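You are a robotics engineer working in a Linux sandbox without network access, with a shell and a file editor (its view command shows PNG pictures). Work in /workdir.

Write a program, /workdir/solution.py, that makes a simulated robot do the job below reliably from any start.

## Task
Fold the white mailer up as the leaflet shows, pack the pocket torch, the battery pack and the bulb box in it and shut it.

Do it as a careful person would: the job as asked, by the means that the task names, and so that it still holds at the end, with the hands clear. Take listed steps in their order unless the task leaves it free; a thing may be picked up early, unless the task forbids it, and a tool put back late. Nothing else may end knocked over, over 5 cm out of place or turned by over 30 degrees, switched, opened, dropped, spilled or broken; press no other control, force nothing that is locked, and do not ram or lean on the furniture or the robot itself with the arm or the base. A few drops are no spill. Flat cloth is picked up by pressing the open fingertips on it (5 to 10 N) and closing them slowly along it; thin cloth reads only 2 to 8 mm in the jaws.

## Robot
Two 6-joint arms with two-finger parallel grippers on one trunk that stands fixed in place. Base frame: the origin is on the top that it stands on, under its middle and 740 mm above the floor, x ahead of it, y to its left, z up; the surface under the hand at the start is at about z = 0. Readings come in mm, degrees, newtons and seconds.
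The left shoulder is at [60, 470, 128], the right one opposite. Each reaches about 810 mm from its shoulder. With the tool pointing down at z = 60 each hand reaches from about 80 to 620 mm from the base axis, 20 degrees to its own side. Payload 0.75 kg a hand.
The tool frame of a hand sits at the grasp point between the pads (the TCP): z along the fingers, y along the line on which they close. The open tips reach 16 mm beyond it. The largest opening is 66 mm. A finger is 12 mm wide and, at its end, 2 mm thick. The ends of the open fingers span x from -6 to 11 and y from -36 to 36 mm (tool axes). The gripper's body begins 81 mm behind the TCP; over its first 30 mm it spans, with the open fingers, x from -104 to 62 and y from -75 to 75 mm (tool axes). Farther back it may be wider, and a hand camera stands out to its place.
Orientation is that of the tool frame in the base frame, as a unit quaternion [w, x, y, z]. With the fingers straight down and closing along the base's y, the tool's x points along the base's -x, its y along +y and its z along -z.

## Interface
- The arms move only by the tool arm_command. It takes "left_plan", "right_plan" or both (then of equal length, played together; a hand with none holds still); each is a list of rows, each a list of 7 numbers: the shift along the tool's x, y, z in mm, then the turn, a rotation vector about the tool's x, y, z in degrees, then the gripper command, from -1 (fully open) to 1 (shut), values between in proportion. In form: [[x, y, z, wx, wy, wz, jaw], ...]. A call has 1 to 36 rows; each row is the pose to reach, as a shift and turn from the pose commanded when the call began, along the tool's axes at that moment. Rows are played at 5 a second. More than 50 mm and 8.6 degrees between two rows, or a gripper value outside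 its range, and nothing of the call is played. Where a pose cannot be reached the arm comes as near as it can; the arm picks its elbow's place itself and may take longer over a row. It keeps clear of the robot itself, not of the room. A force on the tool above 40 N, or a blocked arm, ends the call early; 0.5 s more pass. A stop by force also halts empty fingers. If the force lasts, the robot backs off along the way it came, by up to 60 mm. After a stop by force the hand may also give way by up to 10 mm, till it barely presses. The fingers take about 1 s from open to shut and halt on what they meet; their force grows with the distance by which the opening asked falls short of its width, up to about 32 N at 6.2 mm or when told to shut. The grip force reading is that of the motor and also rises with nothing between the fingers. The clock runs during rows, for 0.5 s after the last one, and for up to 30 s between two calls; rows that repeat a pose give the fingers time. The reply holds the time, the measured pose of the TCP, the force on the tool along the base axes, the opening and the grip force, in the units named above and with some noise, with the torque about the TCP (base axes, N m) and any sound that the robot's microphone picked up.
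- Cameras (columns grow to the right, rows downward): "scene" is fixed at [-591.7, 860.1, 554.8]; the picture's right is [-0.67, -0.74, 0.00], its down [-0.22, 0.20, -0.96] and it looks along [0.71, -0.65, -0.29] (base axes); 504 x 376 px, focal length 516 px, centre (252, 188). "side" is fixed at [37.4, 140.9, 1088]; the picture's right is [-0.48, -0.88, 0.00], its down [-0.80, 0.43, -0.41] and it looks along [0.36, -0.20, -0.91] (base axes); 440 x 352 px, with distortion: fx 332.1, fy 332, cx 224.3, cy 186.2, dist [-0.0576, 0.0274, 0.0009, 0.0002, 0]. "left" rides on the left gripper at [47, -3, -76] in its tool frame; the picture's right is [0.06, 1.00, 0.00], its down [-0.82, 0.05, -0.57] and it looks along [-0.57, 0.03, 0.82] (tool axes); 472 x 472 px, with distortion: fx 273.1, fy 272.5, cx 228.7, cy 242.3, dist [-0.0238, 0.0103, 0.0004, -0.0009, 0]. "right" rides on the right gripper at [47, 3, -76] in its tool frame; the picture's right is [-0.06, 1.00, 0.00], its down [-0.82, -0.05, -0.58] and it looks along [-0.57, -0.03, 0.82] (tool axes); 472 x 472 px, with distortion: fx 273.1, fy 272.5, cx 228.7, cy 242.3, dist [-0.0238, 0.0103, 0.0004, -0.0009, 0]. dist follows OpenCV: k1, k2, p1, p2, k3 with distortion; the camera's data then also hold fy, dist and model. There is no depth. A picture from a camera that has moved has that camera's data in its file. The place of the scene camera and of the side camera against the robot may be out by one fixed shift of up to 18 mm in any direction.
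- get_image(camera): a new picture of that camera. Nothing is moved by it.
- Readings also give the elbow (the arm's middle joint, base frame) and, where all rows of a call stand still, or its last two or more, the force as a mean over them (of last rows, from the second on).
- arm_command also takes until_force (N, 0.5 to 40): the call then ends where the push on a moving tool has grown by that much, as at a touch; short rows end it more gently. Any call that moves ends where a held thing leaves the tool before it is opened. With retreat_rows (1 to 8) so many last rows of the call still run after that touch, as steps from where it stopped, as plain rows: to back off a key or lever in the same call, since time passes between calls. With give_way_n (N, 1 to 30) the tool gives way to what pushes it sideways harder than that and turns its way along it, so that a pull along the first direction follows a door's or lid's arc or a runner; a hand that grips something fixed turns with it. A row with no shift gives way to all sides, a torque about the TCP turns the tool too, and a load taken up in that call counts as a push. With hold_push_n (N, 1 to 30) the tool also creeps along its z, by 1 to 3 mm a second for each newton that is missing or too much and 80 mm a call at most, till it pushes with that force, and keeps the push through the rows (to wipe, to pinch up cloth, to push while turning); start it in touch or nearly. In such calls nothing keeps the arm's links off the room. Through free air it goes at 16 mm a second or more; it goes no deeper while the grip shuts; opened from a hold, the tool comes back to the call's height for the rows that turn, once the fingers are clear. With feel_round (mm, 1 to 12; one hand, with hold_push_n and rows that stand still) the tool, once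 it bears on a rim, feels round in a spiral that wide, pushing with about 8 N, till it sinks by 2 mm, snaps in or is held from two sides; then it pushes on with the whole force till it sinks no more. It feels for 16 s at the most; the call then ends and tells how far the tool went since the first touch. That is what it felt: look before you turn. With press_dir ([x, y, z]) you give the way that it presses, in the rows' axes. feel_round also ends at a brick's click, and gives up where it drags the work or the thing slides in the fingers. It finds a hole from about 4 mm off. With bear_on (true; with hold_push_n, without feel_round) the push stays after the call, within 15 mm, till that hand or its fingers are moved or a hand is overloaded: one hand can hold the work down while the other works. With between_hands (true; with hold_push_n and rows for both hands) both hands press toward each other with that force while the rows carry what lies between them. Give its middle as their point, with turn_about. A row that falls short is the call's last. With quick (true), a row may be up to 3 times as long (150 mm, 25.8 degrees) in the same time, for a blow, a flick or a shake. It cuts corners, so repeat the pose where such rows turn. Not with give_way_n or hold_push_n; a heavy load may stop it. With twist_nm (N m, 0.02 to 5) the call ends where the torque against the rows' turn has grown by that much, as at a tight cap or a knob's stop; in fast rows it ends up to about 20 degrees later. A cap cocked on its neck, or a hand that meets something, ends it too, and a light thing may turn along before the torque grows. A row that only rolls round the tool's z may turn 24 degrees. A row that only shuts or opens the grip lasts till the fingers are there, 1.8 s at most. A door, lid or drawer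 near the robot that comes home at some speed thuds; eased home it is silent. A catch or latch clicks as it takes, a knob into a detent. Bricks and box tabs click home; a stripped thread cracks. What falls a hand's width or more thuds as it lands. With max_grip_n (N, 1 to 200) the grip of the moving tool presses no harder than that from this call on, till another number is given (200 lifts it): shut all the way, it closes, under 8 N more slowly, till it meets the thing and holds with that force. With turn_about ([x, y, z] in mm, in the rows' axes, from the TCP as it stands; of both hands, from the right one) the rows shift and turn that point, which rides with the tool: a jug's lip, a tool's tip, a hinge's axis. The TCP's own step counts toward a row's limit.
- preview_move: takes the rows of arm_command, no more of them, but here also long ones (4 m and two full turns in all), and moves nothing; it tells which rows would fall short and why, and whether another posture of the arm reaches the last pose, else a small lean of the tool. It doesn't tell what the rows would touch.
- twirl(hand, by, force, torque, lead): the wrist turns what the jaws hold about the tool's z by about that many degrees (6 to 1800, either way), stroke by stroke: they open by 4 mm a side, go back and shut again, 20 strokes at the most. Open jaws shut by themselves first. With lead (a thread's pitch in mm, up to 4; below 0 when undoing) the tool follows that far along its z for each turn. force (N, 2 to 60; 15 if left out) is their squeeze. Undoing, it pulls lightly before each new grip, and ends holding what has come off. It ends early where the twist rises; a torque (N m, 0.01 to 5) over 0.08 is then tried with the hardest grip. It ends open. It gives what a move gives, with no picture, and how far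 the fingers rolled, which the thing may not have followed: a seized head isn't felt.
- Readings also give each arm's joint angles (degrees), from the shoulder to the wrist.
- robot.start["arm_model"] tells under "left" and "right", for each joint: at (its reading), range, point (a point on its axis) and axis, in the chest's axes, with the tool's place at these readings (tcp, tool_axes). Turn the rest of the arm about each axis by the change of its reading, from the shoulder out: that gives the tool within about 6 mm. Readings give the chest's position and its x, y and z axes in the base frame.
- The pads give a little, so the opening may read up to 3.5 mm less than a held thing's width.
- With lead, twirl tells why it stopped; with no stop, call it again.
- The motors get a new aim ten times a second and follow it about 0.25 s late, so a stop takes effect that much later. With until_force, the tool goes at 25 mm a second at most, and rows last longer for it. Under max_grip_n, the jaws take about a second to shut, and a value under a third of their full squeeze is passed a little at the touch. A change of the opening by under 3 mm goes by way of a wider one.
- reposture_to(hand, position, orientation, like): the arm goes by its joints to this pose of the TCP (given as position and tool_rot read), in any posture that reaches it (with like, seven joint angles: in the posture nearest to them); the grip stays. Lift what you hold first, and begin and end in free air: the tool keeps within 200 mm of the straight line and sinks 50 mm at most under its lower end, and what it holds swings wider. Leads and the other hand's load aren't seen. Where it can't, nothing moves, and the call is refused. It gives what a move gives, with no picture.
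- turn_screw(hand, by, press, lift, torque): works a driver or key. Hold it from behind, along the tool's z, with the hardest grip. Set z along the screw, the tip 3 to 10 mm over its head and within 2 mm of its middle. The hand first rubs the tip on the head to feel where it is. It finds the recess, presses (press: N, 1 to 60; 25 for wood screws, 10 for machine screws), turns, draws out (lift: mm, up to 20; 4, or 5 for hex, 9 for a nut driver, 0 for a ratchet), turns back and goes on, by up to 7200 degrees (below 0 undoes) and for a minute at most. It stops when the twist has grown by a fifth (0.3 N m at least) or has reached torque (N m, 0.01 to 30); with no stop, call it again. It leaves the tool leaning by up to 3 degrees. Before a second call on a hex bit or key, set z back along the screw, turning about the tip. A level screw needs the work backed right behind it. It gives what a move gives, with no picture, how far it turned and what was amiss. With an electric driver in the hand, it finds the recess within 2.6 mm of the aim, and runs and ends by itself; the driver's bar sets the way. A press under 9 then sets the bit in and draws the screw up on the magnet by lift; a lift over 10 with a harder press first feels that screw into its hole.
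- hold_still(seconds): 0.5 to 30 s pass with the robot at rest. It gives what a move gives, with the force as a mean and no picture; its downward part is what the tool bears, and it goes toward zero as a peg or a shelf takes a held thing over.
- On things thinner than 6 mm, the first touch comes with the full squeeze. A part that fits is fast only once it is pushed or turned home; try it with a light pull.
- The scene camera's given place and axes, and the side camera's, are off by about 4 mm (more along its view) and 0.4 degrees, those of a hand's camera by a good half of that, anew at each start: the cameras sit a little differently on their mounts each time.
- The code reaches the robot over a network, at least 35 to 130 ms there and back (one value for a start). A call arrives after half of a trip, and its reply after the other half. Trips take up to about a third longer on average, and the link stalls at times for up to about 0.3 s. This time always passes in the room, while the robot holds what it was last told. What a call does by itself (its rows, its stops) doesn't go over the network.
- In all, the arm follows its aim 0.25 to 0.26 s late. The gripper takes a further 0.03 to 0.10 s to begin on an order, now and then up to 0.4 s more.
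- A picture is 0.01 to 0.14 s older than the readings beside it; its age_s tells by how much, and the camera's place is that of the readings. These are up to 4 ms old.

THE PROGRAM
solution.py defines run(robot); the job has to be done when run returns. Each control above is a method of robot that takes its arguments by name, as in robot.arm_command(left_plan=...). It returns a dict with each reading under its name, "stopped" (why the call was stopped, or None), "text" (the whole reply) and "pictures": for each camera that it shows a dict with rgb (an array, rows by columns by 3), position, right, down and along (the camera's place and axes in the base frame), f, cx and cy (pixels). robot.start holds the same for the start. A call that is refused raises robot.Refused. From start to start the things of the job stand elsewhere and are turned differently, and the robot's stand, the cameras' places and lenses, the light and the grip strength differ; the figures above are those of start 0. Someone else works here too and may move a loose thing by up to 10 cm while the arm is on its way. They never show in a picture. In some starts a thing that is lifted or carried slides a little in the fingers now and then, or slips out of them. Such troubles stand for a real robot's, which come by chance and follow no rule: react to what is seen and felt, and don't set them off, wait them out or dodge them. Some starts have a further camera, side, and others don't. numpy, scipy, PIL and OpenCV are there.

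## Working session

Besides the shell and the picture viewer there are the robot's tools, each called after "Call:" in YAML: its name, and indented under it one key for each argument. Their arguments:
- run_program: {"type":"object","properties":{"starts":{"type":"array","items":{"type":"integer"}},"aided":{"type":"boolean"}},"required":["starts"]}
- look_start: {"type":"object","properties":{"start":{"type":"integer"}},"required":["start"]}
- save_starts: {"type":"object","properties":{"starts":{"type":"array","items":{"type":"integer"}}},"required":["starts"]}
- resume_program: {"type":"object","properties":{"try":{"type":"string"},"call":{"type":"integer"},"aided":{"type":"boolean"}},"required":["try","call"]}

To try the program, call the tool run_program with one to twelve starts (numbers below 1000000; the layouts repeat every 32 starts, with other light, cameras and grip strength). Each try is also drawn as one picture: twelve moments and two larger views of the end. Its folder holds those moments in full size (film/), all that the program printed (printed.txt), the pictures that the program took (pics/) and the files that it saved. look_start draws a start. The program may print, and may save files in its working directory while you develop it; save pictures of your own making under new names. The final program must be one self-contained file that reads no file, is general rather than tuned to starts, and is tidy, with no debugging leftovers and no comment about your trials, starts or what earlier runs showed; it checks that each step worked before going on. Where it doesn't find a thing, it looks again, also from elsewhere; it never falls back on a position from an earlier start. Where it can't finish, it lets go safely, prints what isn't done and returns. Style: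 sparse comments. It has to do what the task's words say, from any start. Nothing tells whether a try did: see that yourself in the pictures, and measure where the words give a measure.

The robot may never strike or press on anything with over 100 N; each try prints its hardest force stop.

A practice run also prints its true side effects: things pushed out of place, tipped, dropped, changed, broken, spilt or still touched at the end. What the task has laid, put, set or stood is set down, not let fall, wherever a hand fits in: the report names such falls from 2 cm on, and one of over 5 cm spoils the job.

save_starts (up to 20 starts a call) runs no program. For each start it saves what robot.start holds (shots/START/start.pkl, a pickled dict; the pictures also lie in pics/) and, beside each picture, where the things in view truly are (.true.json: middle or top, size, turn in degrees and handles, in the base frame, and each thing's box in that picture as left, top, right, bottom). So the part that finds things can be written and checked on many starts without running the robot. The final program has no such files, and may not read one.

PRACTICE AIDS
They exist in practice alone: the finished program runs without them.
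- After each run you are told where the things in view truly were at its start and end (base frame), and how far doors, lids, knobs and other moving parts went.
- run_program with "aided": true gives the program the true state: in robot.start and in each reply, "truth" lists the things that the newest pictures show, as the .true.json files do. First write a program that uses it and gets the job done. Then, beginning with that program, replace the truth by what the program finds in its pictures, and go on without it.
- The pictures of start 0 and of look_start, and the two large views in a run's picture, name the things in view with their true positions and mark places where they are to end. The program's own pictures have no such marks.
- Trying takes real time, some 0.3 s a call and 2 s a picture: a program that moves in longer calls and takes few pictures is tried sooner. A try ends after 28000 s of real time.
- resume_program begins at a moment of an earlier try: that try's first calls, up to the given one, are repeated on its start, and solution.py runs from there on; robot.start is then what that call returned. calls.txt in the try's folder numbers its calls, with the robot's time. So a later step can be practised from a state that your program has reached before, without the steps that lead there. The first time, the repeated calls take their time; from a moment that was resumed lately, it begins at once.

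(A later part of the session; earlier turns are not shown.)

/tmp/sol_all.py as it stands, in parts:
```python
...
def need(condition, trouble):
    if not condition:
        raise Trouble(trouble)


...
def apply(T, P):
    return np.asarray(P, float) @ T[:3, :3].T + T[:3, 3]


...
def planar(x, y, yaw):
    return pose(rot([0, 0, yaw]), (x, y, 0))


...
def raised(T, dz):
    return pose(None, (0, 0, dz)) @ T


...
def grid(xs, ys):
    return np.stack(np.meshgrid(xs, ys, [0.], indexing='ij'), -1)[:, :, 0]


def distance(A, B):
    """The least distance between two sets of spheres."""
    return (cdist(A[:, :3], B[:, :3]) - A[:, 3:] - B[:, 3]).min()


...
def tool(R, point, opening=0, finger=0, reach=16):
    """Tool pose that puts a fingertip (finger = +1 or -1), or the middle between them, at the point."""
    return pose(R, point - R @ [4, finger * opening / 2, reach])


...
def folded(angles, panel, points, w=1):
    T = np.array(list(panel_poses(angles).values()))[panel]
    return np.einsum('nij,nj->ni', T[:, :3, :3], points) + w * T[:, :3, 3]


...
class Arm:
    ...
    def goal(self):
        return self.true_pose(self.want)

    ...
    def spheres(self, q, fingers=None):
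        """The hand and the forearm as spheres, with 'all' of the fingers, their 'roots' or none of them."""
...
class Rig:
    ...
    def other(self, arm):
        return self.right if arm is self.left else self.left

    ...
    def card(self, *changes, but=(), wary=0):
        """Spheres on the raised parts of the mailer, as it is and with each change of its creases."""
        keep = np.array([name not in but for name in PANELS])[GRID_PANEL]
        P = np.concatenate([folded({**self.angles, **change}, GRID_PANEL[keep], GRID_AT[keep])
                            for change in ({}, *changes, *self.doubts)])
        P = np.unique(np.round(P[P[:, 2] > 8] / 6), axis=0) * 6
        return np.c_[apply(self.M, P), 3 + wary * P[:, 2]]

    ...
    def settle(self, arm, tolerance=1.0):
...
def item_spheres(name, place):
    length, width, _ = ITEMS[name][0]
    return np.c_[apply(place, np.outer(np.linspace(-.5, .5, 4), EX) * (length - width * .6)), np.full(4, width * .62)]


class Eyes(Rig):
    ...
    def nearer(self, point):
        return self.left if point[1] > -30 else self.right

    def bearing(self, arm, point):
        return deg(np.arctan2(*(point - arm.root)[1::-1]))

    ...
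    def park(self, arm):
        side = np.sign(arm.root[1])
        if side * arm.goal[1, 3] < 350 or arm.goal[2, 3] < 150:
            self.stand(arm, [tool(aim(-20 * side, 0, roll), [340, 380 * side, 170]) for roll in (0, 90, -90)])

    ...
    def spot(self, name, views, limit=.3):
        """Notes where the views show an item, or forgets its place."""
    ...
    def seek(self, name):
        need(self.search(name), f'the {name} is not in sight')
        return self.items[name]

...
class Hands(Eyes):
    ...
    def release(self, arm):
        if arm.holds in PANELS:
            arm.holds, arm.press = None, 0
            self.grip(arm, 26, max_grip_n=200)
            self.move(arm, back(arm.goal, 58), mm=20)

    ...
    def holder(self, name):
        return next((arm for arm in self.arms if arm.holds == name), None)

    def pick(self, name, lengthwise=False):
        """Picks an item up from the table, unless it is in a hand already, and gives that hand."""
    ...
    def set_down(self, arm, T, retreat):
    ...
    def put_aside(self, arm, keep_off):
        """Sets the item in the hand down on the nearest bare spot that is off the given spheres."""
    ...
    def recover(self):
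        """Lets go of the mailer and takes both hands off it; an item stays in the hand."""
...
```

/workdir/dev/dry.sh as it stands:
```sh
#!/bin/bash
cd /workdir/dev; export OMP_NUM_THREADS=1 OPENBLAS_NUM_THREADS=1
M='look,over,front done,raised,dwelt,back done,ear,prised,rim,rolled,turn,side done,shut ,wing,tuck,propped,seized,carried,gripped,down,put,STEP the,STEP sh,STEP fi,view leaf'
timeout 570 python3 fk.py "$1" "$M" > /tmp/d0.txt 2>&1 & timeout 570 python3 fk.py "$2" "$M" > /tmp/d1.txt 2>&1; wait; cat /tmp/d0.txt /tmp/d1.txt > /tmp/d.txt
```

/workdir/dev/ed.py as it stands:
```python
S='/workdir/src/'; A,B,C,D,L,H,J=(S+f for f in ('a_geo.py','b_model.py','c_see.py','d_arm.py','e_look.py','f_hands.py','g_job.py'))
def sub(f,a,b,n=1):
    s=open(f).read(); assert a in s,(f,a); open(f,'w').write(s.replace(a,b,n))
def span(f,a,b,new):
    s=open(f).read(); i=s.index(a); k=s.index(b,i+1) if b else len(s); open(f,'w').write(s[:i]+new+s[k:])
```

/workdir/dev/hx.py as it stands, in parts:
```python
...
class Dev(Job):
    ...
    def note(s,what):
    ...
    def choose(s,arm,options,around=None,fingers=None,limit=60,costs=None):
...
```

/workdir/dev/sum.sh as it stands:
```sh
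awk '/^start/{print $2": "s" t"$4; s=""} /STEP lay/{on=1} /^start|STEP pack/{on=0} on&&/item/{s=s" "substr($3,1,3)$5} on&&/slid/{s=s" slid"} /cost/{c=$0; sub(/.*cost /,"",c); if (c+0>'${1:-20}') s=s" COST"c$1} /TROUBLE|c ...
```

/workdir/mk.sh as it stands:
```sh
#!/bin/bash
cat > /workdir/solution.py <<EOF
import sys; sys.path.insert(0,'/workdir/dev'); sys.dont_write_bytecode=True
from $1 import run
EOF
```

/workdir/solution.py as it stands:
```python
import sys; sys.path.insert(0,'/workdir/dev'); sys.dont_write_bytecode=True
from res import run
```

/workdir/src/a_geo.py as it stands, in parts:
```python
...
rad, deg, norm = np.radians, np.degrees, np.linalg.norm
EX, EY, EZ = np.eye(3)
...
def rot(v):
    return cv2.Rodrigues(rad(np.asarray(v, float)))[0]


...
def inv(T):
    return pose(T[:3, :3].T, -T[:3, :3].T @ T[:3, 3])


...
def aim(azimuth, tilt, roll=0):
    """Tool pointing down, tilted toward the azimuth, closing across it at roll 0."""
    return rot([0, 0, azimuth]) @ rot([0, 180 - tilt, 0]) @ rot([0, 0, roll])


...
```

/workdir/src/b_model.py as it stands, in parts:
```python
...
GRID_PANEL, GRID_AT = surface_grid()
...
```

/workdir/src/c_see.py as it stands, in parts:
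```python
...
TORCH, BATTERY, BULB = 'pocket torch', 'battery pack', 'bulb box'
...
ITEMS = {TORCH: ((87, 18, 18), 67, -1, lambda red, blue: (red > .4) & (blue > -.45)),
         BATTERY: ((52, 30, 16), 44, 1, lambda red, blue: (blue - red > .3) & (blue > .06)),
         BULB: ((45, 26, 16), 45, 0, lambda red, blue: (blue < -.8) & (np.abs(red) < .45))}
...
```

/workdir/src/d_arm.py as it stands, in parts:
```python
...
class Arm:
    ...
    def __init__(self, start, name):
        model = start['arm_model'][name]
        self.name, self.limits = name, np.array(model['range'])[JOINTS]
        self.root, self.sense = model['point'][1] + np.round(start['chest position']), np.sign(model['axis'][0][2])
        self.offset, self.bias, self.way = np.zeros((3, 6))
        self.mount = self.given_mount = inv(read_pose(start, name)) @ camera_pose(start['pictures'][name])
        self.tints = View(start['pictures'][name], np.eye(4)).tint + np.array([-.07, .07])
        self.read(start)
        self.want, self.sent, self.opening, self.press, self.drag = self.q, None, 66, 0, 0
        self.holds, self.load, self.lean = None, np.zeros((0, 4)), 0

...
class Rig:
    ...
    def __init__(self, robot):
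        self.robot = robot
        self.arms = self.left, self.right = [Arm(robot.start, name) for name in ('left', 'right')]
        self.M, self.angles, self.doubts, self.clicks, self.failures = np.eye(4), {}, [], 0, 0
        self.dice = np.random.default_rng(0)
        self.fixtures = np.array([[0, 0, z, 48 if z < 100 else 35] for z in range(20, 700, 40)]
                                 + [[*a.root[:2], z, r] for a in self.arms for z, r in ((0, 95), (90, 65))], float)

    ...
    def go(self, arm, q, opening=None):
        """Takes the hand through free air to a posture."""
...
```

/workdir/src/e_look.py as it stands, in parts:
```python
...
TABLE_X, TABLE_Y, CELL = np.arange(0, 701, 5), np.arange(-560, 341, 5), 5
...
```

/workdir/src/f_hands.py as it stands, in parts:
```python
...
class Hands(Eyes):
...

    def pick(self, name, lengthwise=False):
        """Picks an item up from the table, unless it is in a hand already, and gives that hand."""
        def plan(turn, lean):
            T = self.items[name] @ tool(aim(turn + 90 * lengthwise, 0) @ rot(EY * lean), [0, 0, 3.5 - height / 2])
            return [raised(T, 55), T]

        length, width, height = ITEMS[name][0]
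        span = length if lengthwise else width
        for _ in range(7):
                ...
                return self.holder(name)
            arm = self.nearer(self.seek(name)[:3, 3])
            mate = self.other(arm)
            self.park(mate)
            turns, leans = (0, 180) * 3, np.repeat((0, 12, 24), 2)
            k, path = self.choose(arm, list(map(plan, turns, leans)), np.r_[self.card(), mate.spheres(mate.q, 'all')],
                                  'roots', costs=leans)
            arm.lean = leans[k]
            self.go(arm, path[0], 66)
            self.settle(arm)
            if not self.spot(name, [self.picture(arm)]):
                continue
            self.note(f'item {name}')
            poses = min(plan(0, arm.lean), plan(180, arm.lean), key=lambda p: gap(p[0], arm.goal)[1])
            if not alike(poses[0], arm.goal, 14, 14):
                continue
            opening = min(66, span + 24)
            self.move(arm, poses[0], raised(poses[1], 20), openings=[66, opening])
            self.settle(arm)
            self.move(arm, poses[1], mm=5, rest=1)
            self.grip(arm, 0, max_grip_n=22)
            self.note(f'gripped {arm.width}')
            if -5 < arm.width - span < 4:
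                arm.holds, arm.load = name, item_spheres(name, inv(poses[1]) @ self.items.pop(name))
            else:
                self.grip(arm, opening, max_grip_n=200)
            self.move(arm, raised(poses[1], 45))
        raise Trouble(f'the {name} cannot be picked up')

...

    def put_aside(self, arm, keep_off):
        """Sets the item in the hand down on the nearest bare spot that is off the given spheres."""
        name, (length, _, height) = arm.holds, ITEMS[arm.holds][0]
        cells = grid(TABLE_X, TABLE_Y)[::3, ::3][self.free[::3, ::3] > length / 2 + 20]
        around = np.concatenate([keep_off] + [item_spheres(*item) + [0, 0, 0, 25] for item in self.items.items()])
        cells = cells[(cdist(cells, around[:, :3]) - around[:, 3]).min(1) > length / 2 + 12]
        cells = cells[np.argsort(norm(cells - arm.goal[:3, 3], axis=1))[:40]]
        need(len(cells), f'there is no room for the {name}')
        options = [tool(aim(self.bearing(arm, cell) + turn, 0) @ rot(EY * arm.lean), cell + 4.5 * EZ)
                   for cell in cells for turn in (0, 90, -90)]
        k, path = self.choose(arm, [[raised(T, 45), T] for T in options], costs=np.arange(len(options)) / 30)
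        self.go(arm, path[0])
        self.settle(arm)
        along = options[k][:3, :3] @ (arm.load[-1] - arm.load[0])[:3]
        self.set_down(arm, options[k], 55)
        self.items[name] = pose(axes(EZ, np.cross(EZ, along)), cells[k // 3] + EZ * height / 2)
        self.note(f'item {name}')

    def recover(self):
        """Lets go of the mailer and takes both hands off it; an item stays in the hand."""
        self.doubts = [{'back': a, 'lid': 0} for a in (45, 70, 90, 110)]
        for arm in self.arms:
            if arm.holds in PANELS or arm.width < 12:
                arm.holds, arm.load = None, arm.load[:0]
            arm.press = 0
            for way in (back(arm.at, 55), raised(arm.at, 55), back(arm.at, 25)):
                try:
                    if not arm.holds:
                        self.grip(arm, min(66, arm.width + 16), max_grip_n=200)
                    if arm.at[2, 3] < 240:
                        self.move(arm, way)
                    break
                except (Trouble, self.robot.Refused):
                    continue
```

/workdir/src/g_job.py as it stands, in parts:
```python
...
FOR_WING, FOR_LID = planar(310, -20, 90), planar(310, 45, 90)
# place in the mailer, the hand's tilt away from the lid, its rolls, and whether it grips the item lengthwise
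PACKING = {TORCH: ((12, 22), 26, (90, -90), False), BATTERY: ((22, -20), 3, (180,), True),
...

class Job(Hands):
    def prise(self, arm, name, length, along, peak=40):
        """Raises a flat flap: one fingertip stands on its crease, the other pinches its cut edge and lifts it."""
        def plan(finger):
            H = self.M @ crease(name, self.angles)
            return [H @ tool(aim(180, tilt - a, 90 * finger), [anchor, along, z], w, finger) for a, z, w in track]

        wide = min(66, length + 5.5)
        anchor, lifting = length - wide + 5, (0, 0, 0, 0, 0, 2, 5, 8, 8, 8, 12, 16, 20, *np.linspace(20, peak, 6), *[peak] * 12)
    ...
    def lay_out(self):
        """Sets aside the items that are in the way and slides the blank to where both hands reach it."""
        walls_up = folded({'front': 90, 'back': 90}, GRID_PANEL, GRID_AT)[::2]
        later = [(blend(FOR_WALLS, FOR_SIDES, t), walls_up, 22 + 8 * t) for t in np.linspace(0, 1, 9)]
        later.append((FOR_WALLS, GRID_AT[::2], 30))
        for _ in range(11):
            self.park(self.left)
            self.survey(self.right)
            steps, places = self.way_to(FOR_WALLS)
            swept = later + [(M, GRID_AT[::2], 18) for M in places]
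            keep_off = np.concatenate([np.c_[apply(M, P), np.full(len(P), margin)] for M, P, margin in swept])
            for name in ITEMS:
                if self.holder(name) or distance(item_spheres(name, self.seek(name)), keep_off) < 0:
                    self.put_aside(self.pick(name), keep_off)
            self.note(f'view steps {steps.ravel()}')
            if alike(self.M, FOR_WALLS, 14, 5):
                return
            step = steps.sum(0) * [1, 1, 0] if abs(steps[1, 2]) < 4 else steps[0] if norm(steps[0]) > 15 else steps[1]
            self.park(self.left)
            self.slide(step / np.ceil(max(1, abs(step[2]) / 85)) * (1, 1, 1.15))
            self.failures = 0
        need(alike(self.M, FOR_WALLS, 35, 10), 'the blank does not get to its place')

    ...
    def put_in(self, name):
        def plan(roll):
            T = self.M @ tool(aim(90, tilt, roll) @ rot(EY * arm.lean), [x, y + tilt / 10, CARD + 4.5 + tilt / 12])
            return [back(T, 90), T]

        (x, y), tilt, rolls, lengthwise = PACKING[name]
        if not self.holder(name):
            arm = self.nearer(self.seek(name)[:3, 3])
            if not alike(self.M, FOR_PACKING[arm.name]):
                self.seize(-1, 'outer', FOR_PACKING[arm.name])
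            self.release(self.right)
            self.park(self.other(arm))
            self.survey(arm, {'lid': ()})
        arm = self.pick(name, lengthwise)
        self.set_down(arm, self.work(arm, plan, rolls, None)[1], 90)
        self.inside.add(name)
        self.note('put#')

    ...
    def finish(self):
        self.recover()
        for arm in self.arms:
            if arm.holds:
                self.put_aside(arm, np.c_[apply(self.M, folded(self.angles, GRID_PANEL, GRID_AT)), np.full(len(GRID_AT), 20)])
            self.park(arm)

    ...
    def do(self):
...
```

```bash
cd /workdir/dev; cat > x4.py <<'E'
from ed import *
sub(D,"for z, r in ((0, 95), (90, 65))], float)","for z, r in ((0, 95), (90, 65), (135, 90))], float)")
sub(D,"self.holds, self.load, self.lean = None, np.zeros((0, 4)), 0","self.holds, self.load, self.lean, self.grasp, self.ready = None, np.zeros((0, 4)), 0, None, False")
span(H,"    def pick(","            self.go(arm, path[0], 66)",'''    def pick(self, name, turn=None):
        """Picks an item up, unless it is in a hand already, and gives that hand.

        A turn of 0 grips it across and one of 90 lengthwise; without a turn, any grip and a steeper lean will do."""
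        def plan(turn, lean):
            low = 3.5 + max(0, abs(lean) - 24) / 8 - height / 2
            T = self.items[name] @ tool(aim(turn, 0) @ rot(EY * lean), [0, 0, low])
            return [raised(T, 55), T]

        length, width, height = ITEMS[name][0]
        ready = turn is not None
        turns = (turn, turn + 180) if ready else range(0, 360, 90 if length < 60 else 180)
        grips = list(itertools.product(turns, (0, 12, 24) if ready else (0, 12, 24, 36, 48, -24, -36)))
        for _ in range(7):
            if self.holder(name):
                return self.holder(name)
            arm = self.nearer(self.seek(name)[:3, 3])
            mate = self.other(arm)
            self.park(mate)
            k, path = self.choose(arm, [plan(*grip) for grip in grips], np.r_[self.card(), mate.spheres(mate.q, 'all')],
                                  'roots', costs=[abs(lean) * (1 if ready else .4) + turn % 180 / 20 for turn, lean in grips])
            turn, arm.lean = grips[k]
            self.note(f'work grip {turn} {arm.lean} cost {self.cost:.0f}')
''')
sub(H,"poses = min(plan(0, arm.lean), plan(180, arm.lean), key=","poses = min(plan(turn, arm.lean), plan(turn + 180, arm.lean), key=")
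sub(H,"            opening = min(66, span + 24)\n","            span = length if turn % 180 else width\n            opening = min(66, span + 24)\n")
sub(H,"                arm.holds, arm.load = name, item_spheres(name, inv(poses[1]) @ self.items.pop(name))\n","                arm.holds, arm.grasp, arm.ready = name, inv(self.items.pop(name)) @ poses[1], ready\n                arm.load = item_spheres(name, inv(arm.grasp))\n")
span(H,"    def put_aside(","    def recover(",'''    def put_aside(self, name, keep_off):
        """Takes an item that is in a hand, within the spheres or close by a shoulder to the nearest bare spot."""
        keep_off = np.r_[keep_off, [[*arm.root[:2], 0, 165] for arm in self.arms]]
        if not self.holder(name) and distance(item_spheres(name, self.seek(name)), keep_off) > 0:
            return
        arm, (length, _, height) = self.pick(name), ITEMS[name][0]
        cells = grid(TABLE_X, TABLE_Y)[::3, ::3][self.free[::3, ::3] > length / 2 + 20]
        around = np.concatenate([keep_off] + [item_spheres(*item) + [0, 0, 0, 25] for item in self.items.items()])
        cells = cells[(cdist(cells, around[:, :3]) - around[:, 3]).min(1) > length / 2 + 16]
        cells = cells[np.argsort(norm(cells - arm.goal[:3, 3], axis=1))[:40]]
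        need(len(cells), f'there is no room for the {name}')
        places = [raised(planar(*cell[:2], self.bearing(arm, cell) + turn), height / 2)
                  for cell in cells for turn in range(0, 360, 90)]
        k, path = self.choose(arm, [[raised(P @ arm.grasp, dz) for dz in (45, 1)] for P in places],
                              costs=np.arange(len(places)) / 40)
        self.go(arm, path[0])
        self.settle(arm)
        self.set_down(arm, raised(places[k] @ arm.grasp, 1), 55)
        self.items[name] = places[k]
        self.note(f'item {name}')

    def footprint(self):
        return np.c_[apply(self.M, folded(self.angles, GRID_PANEL, GRID_AT) * [1, 1, 0]), np.full(len(GRID_AT), 15)]

''')
sub(J,"""                if self.holder(name) or distance(item_spheres(name, self.seek(name)), keep_off) < 0:
                    self.put_aside(self.pick(name), keep_off)
""","""                self.put_aside(name, keep_off)
""")
sub(J,"self.put_aside(arm, np.c_[apply(self.M, folded(self.angles, GRID_PANEL, GRID_AT)), np.full(len(GRID_AT), 20)])","self.put_aside(arm.holds, self.footprint())")
sub(J,"""        (x, y), tilt, rolls, lengthwise = PACKING[name]
        if not self.holder(name):
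""","""        (x, y), tilt, rolls, turn = PACKING[name]
        self.release(self.right)
        if not (self.holder(name) and self.holder(name).ready):
            self.put_aside(name, self.footprint())
""")
sub(J,"arm = self.pick(name, lengthwise)","arm = self.pick(name, turn)")
span(J,"# place in the mailer","class Job","""# place in the mailer, the hand's tilt away from the lid, its rolls, and its turn against the item
PACKING = {TORCH: ((12, 22), 26, (90, -90), 0), BATTERY: ((22, -20), 3, (180,), 90), BULB: ((-38, -16), 3, (180,), 0)}


""")
E
python3 x4.py; ./dry.sh '[5]' '[13]'; sh sum.sh; grep -h 'grip ' /tmp/d.txt | cut -c1-70
```

```text
5:  s.r AttributeError: 'str' object has no attribute 'holds' t34
13:  s.r AttributeError: 'str' object has no attribute 'holds' t34
```

```bash
cd /workdir/dev; grep -n 'put_aside\|pick(\|def \|put_in' fk.py | cut -c1-200; tail -8 /tmp/d0.txt | cut -c1-200
```

```text
6:    def __init__(s,n):
11:    def call(s,name,**k):
25:    def picture(s,arm): s.n+=1; return View(s.robot.start['pictures']['side'],camera_pose(s.robot.start['pictures']['side']))
26:    def find_mailer(s):
29:    def calibrate(s):
39:    def spot(s,name,views,limit=.3): s.items[name]=s.real[name]; return True
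40:    def put_aside(s,arm,k):
41:        n=arm.holds; super().put_aside(arm,k); s.real[n]=s.items[n]
42:    def seek(s,name): return s.items.setdefault(name,s.real[name])
43:    def look(s,arm): s.n+=1
44:    def weigh(s,view,places,guesses,slide,reaches):
46:    def survey(s,arm,guesses=None,tilts=(12,27,42)): s.viewpoint(arm,guesses or {},260,tilts); s.n+=1; s.doubts=[]; f=F(); f.view=type('V',(),dict(find=lambda *a:[(0,s.M)]))(); return f
47:    def grip(s,arm,opening,**k):
52:    def fold_front(s):
55:    def recover(s):
58:def one(n,mute):
  File "/tmp/sol_all.py", line 1354, in lay_out
    self.put_aside(name, keep_off)
    ~~~~~~~~~~~~~~^^^^^^^^^^^^^^^^
  File "/workdir/dev/fk.py", line 41, in put_aside
    n=arm.holds; super().put_aside(arm,k); s.real[n]=s.items[n]
      ^^^^^^^^^
AttributeError: 'str' object has no attribute 'holds'
start 5 time 34 calls 22 cpu 1
```

```bash
cd /workdir/dev; python3 - <<'E'
from ed import *
sub('fk.py',"""    def put_aside(s,arm,k):
        n=arm.holds; super().put_aside(arm,k); s.real[n]=s.items[n]""","""    def put_aside(s,n,k):
        super().put_aside(n,k); s.real[n]=s.items[n]""")
E
sed -n 6,24p fk.py | cut -c1-220; sed -n 47,51p fk.py | cut -c1-200; ./dry.sh '[5]' '[13]'; sh sum.sh; grep -h 'grip ' /tmp/d.txt | cut -c1-70
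```

```text
    def __init__(s,n):
        s.start=pickle.load(open(f'/workdir/shots/{n}/start.pkl','rb')); s.t=0
        s.T={t['name']:t for c in ('scene','side') for t in json.load(open(f'/workdir/shots/{n}/pics/000_{c}.true.json'))['things']}
class F: good=True; wrong=False; matched=share=bare=stray=0
class Dry(Dev):
    def call(s,name,**k):
        f=s.robot; s.n+=1
        if name=='arm_command': f.t+=.6+.2*len(k.get('left_plan',k.get('right_plan')))
        if name=='reposture_to': f.t+=2
        if name=='hold_still': f.t+=k['seconds']
        s.clock=f.t
        for h in ('left','right'):
            if h+'_plan' in k or k.get('hand')==h: s.last=h
        for a in s.arms: a.q=a.want; a.width=max(a.opening,getattr(a,'fw',0))
        if s.last:
            a=getattr(s,s.last); m=s.other(a); c=s.clearance(a,[a.q],m.spheres(m.q,'all'),None)[0]
            if c<0: out('   close',s.n,a.name,round(c),s.tag)
        s.clicks=2
        r=dict(text='',stopped=None,clock=f.t); s.log.append(dict(r=r)); return r
    def grip(s,arm,opening,**k):
        fr=sys._getframe(1); arm.fw=0
        if opening==0 and fr.f_code.co_name=='seize': arm.fw=2.3+2*fr.f_locals['inward']
        if opening==0 and fr.f_code.co_name=='pick': arm.fw=fr.f_locals['span']-1
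        super().grip(arm,opening,**k)
5:  bul(198,-427) bul(270,-485) slid slid slid slid slid COST27:274 COST29:317 COST25:372 COST24:405 t946
13:  poc(317,92) poc(420,190) bat(223,-475) bat(300,-485) slid slid slid COST27:255 COST29:298 COST27:353 COST26:385 t920
 22 work grip 180 12 cost 10:
365 work grip 0 0 cost 2:
398 work grip 270 0 cost 8:
419 work grip 180 0 cost 5:
 23 work grip 180 0 cost 3:
 37 work grip 180 12 cost 8:
346 work grip 180 0 cost 2:
379 work grip 270 0 cost 11:
399 work grip 180 0 cost 3:
```

```bash
cd /workdir/dev; grep -h -A1 'cost 2[4-9]' /tmp/d0.txt | cut -c1-110; cp -r ../src ../bak/src_062; ../mk.sh full
```

```text
274 work 1 cost 27:
280 pinched 45: r(-188,-15,2) e(0,0,0) F(0,0,1) gNone
--
317 work -1 cost 29:
323 pinched 45: l(188,-15,2) e(0,0,0) F(0,0,0) gNone
--
372 work 90 cost 25:
385 work [15  1] cost 2:
--
405 work 180 cost 24:
419 work grip 180 0 cost 5:
```

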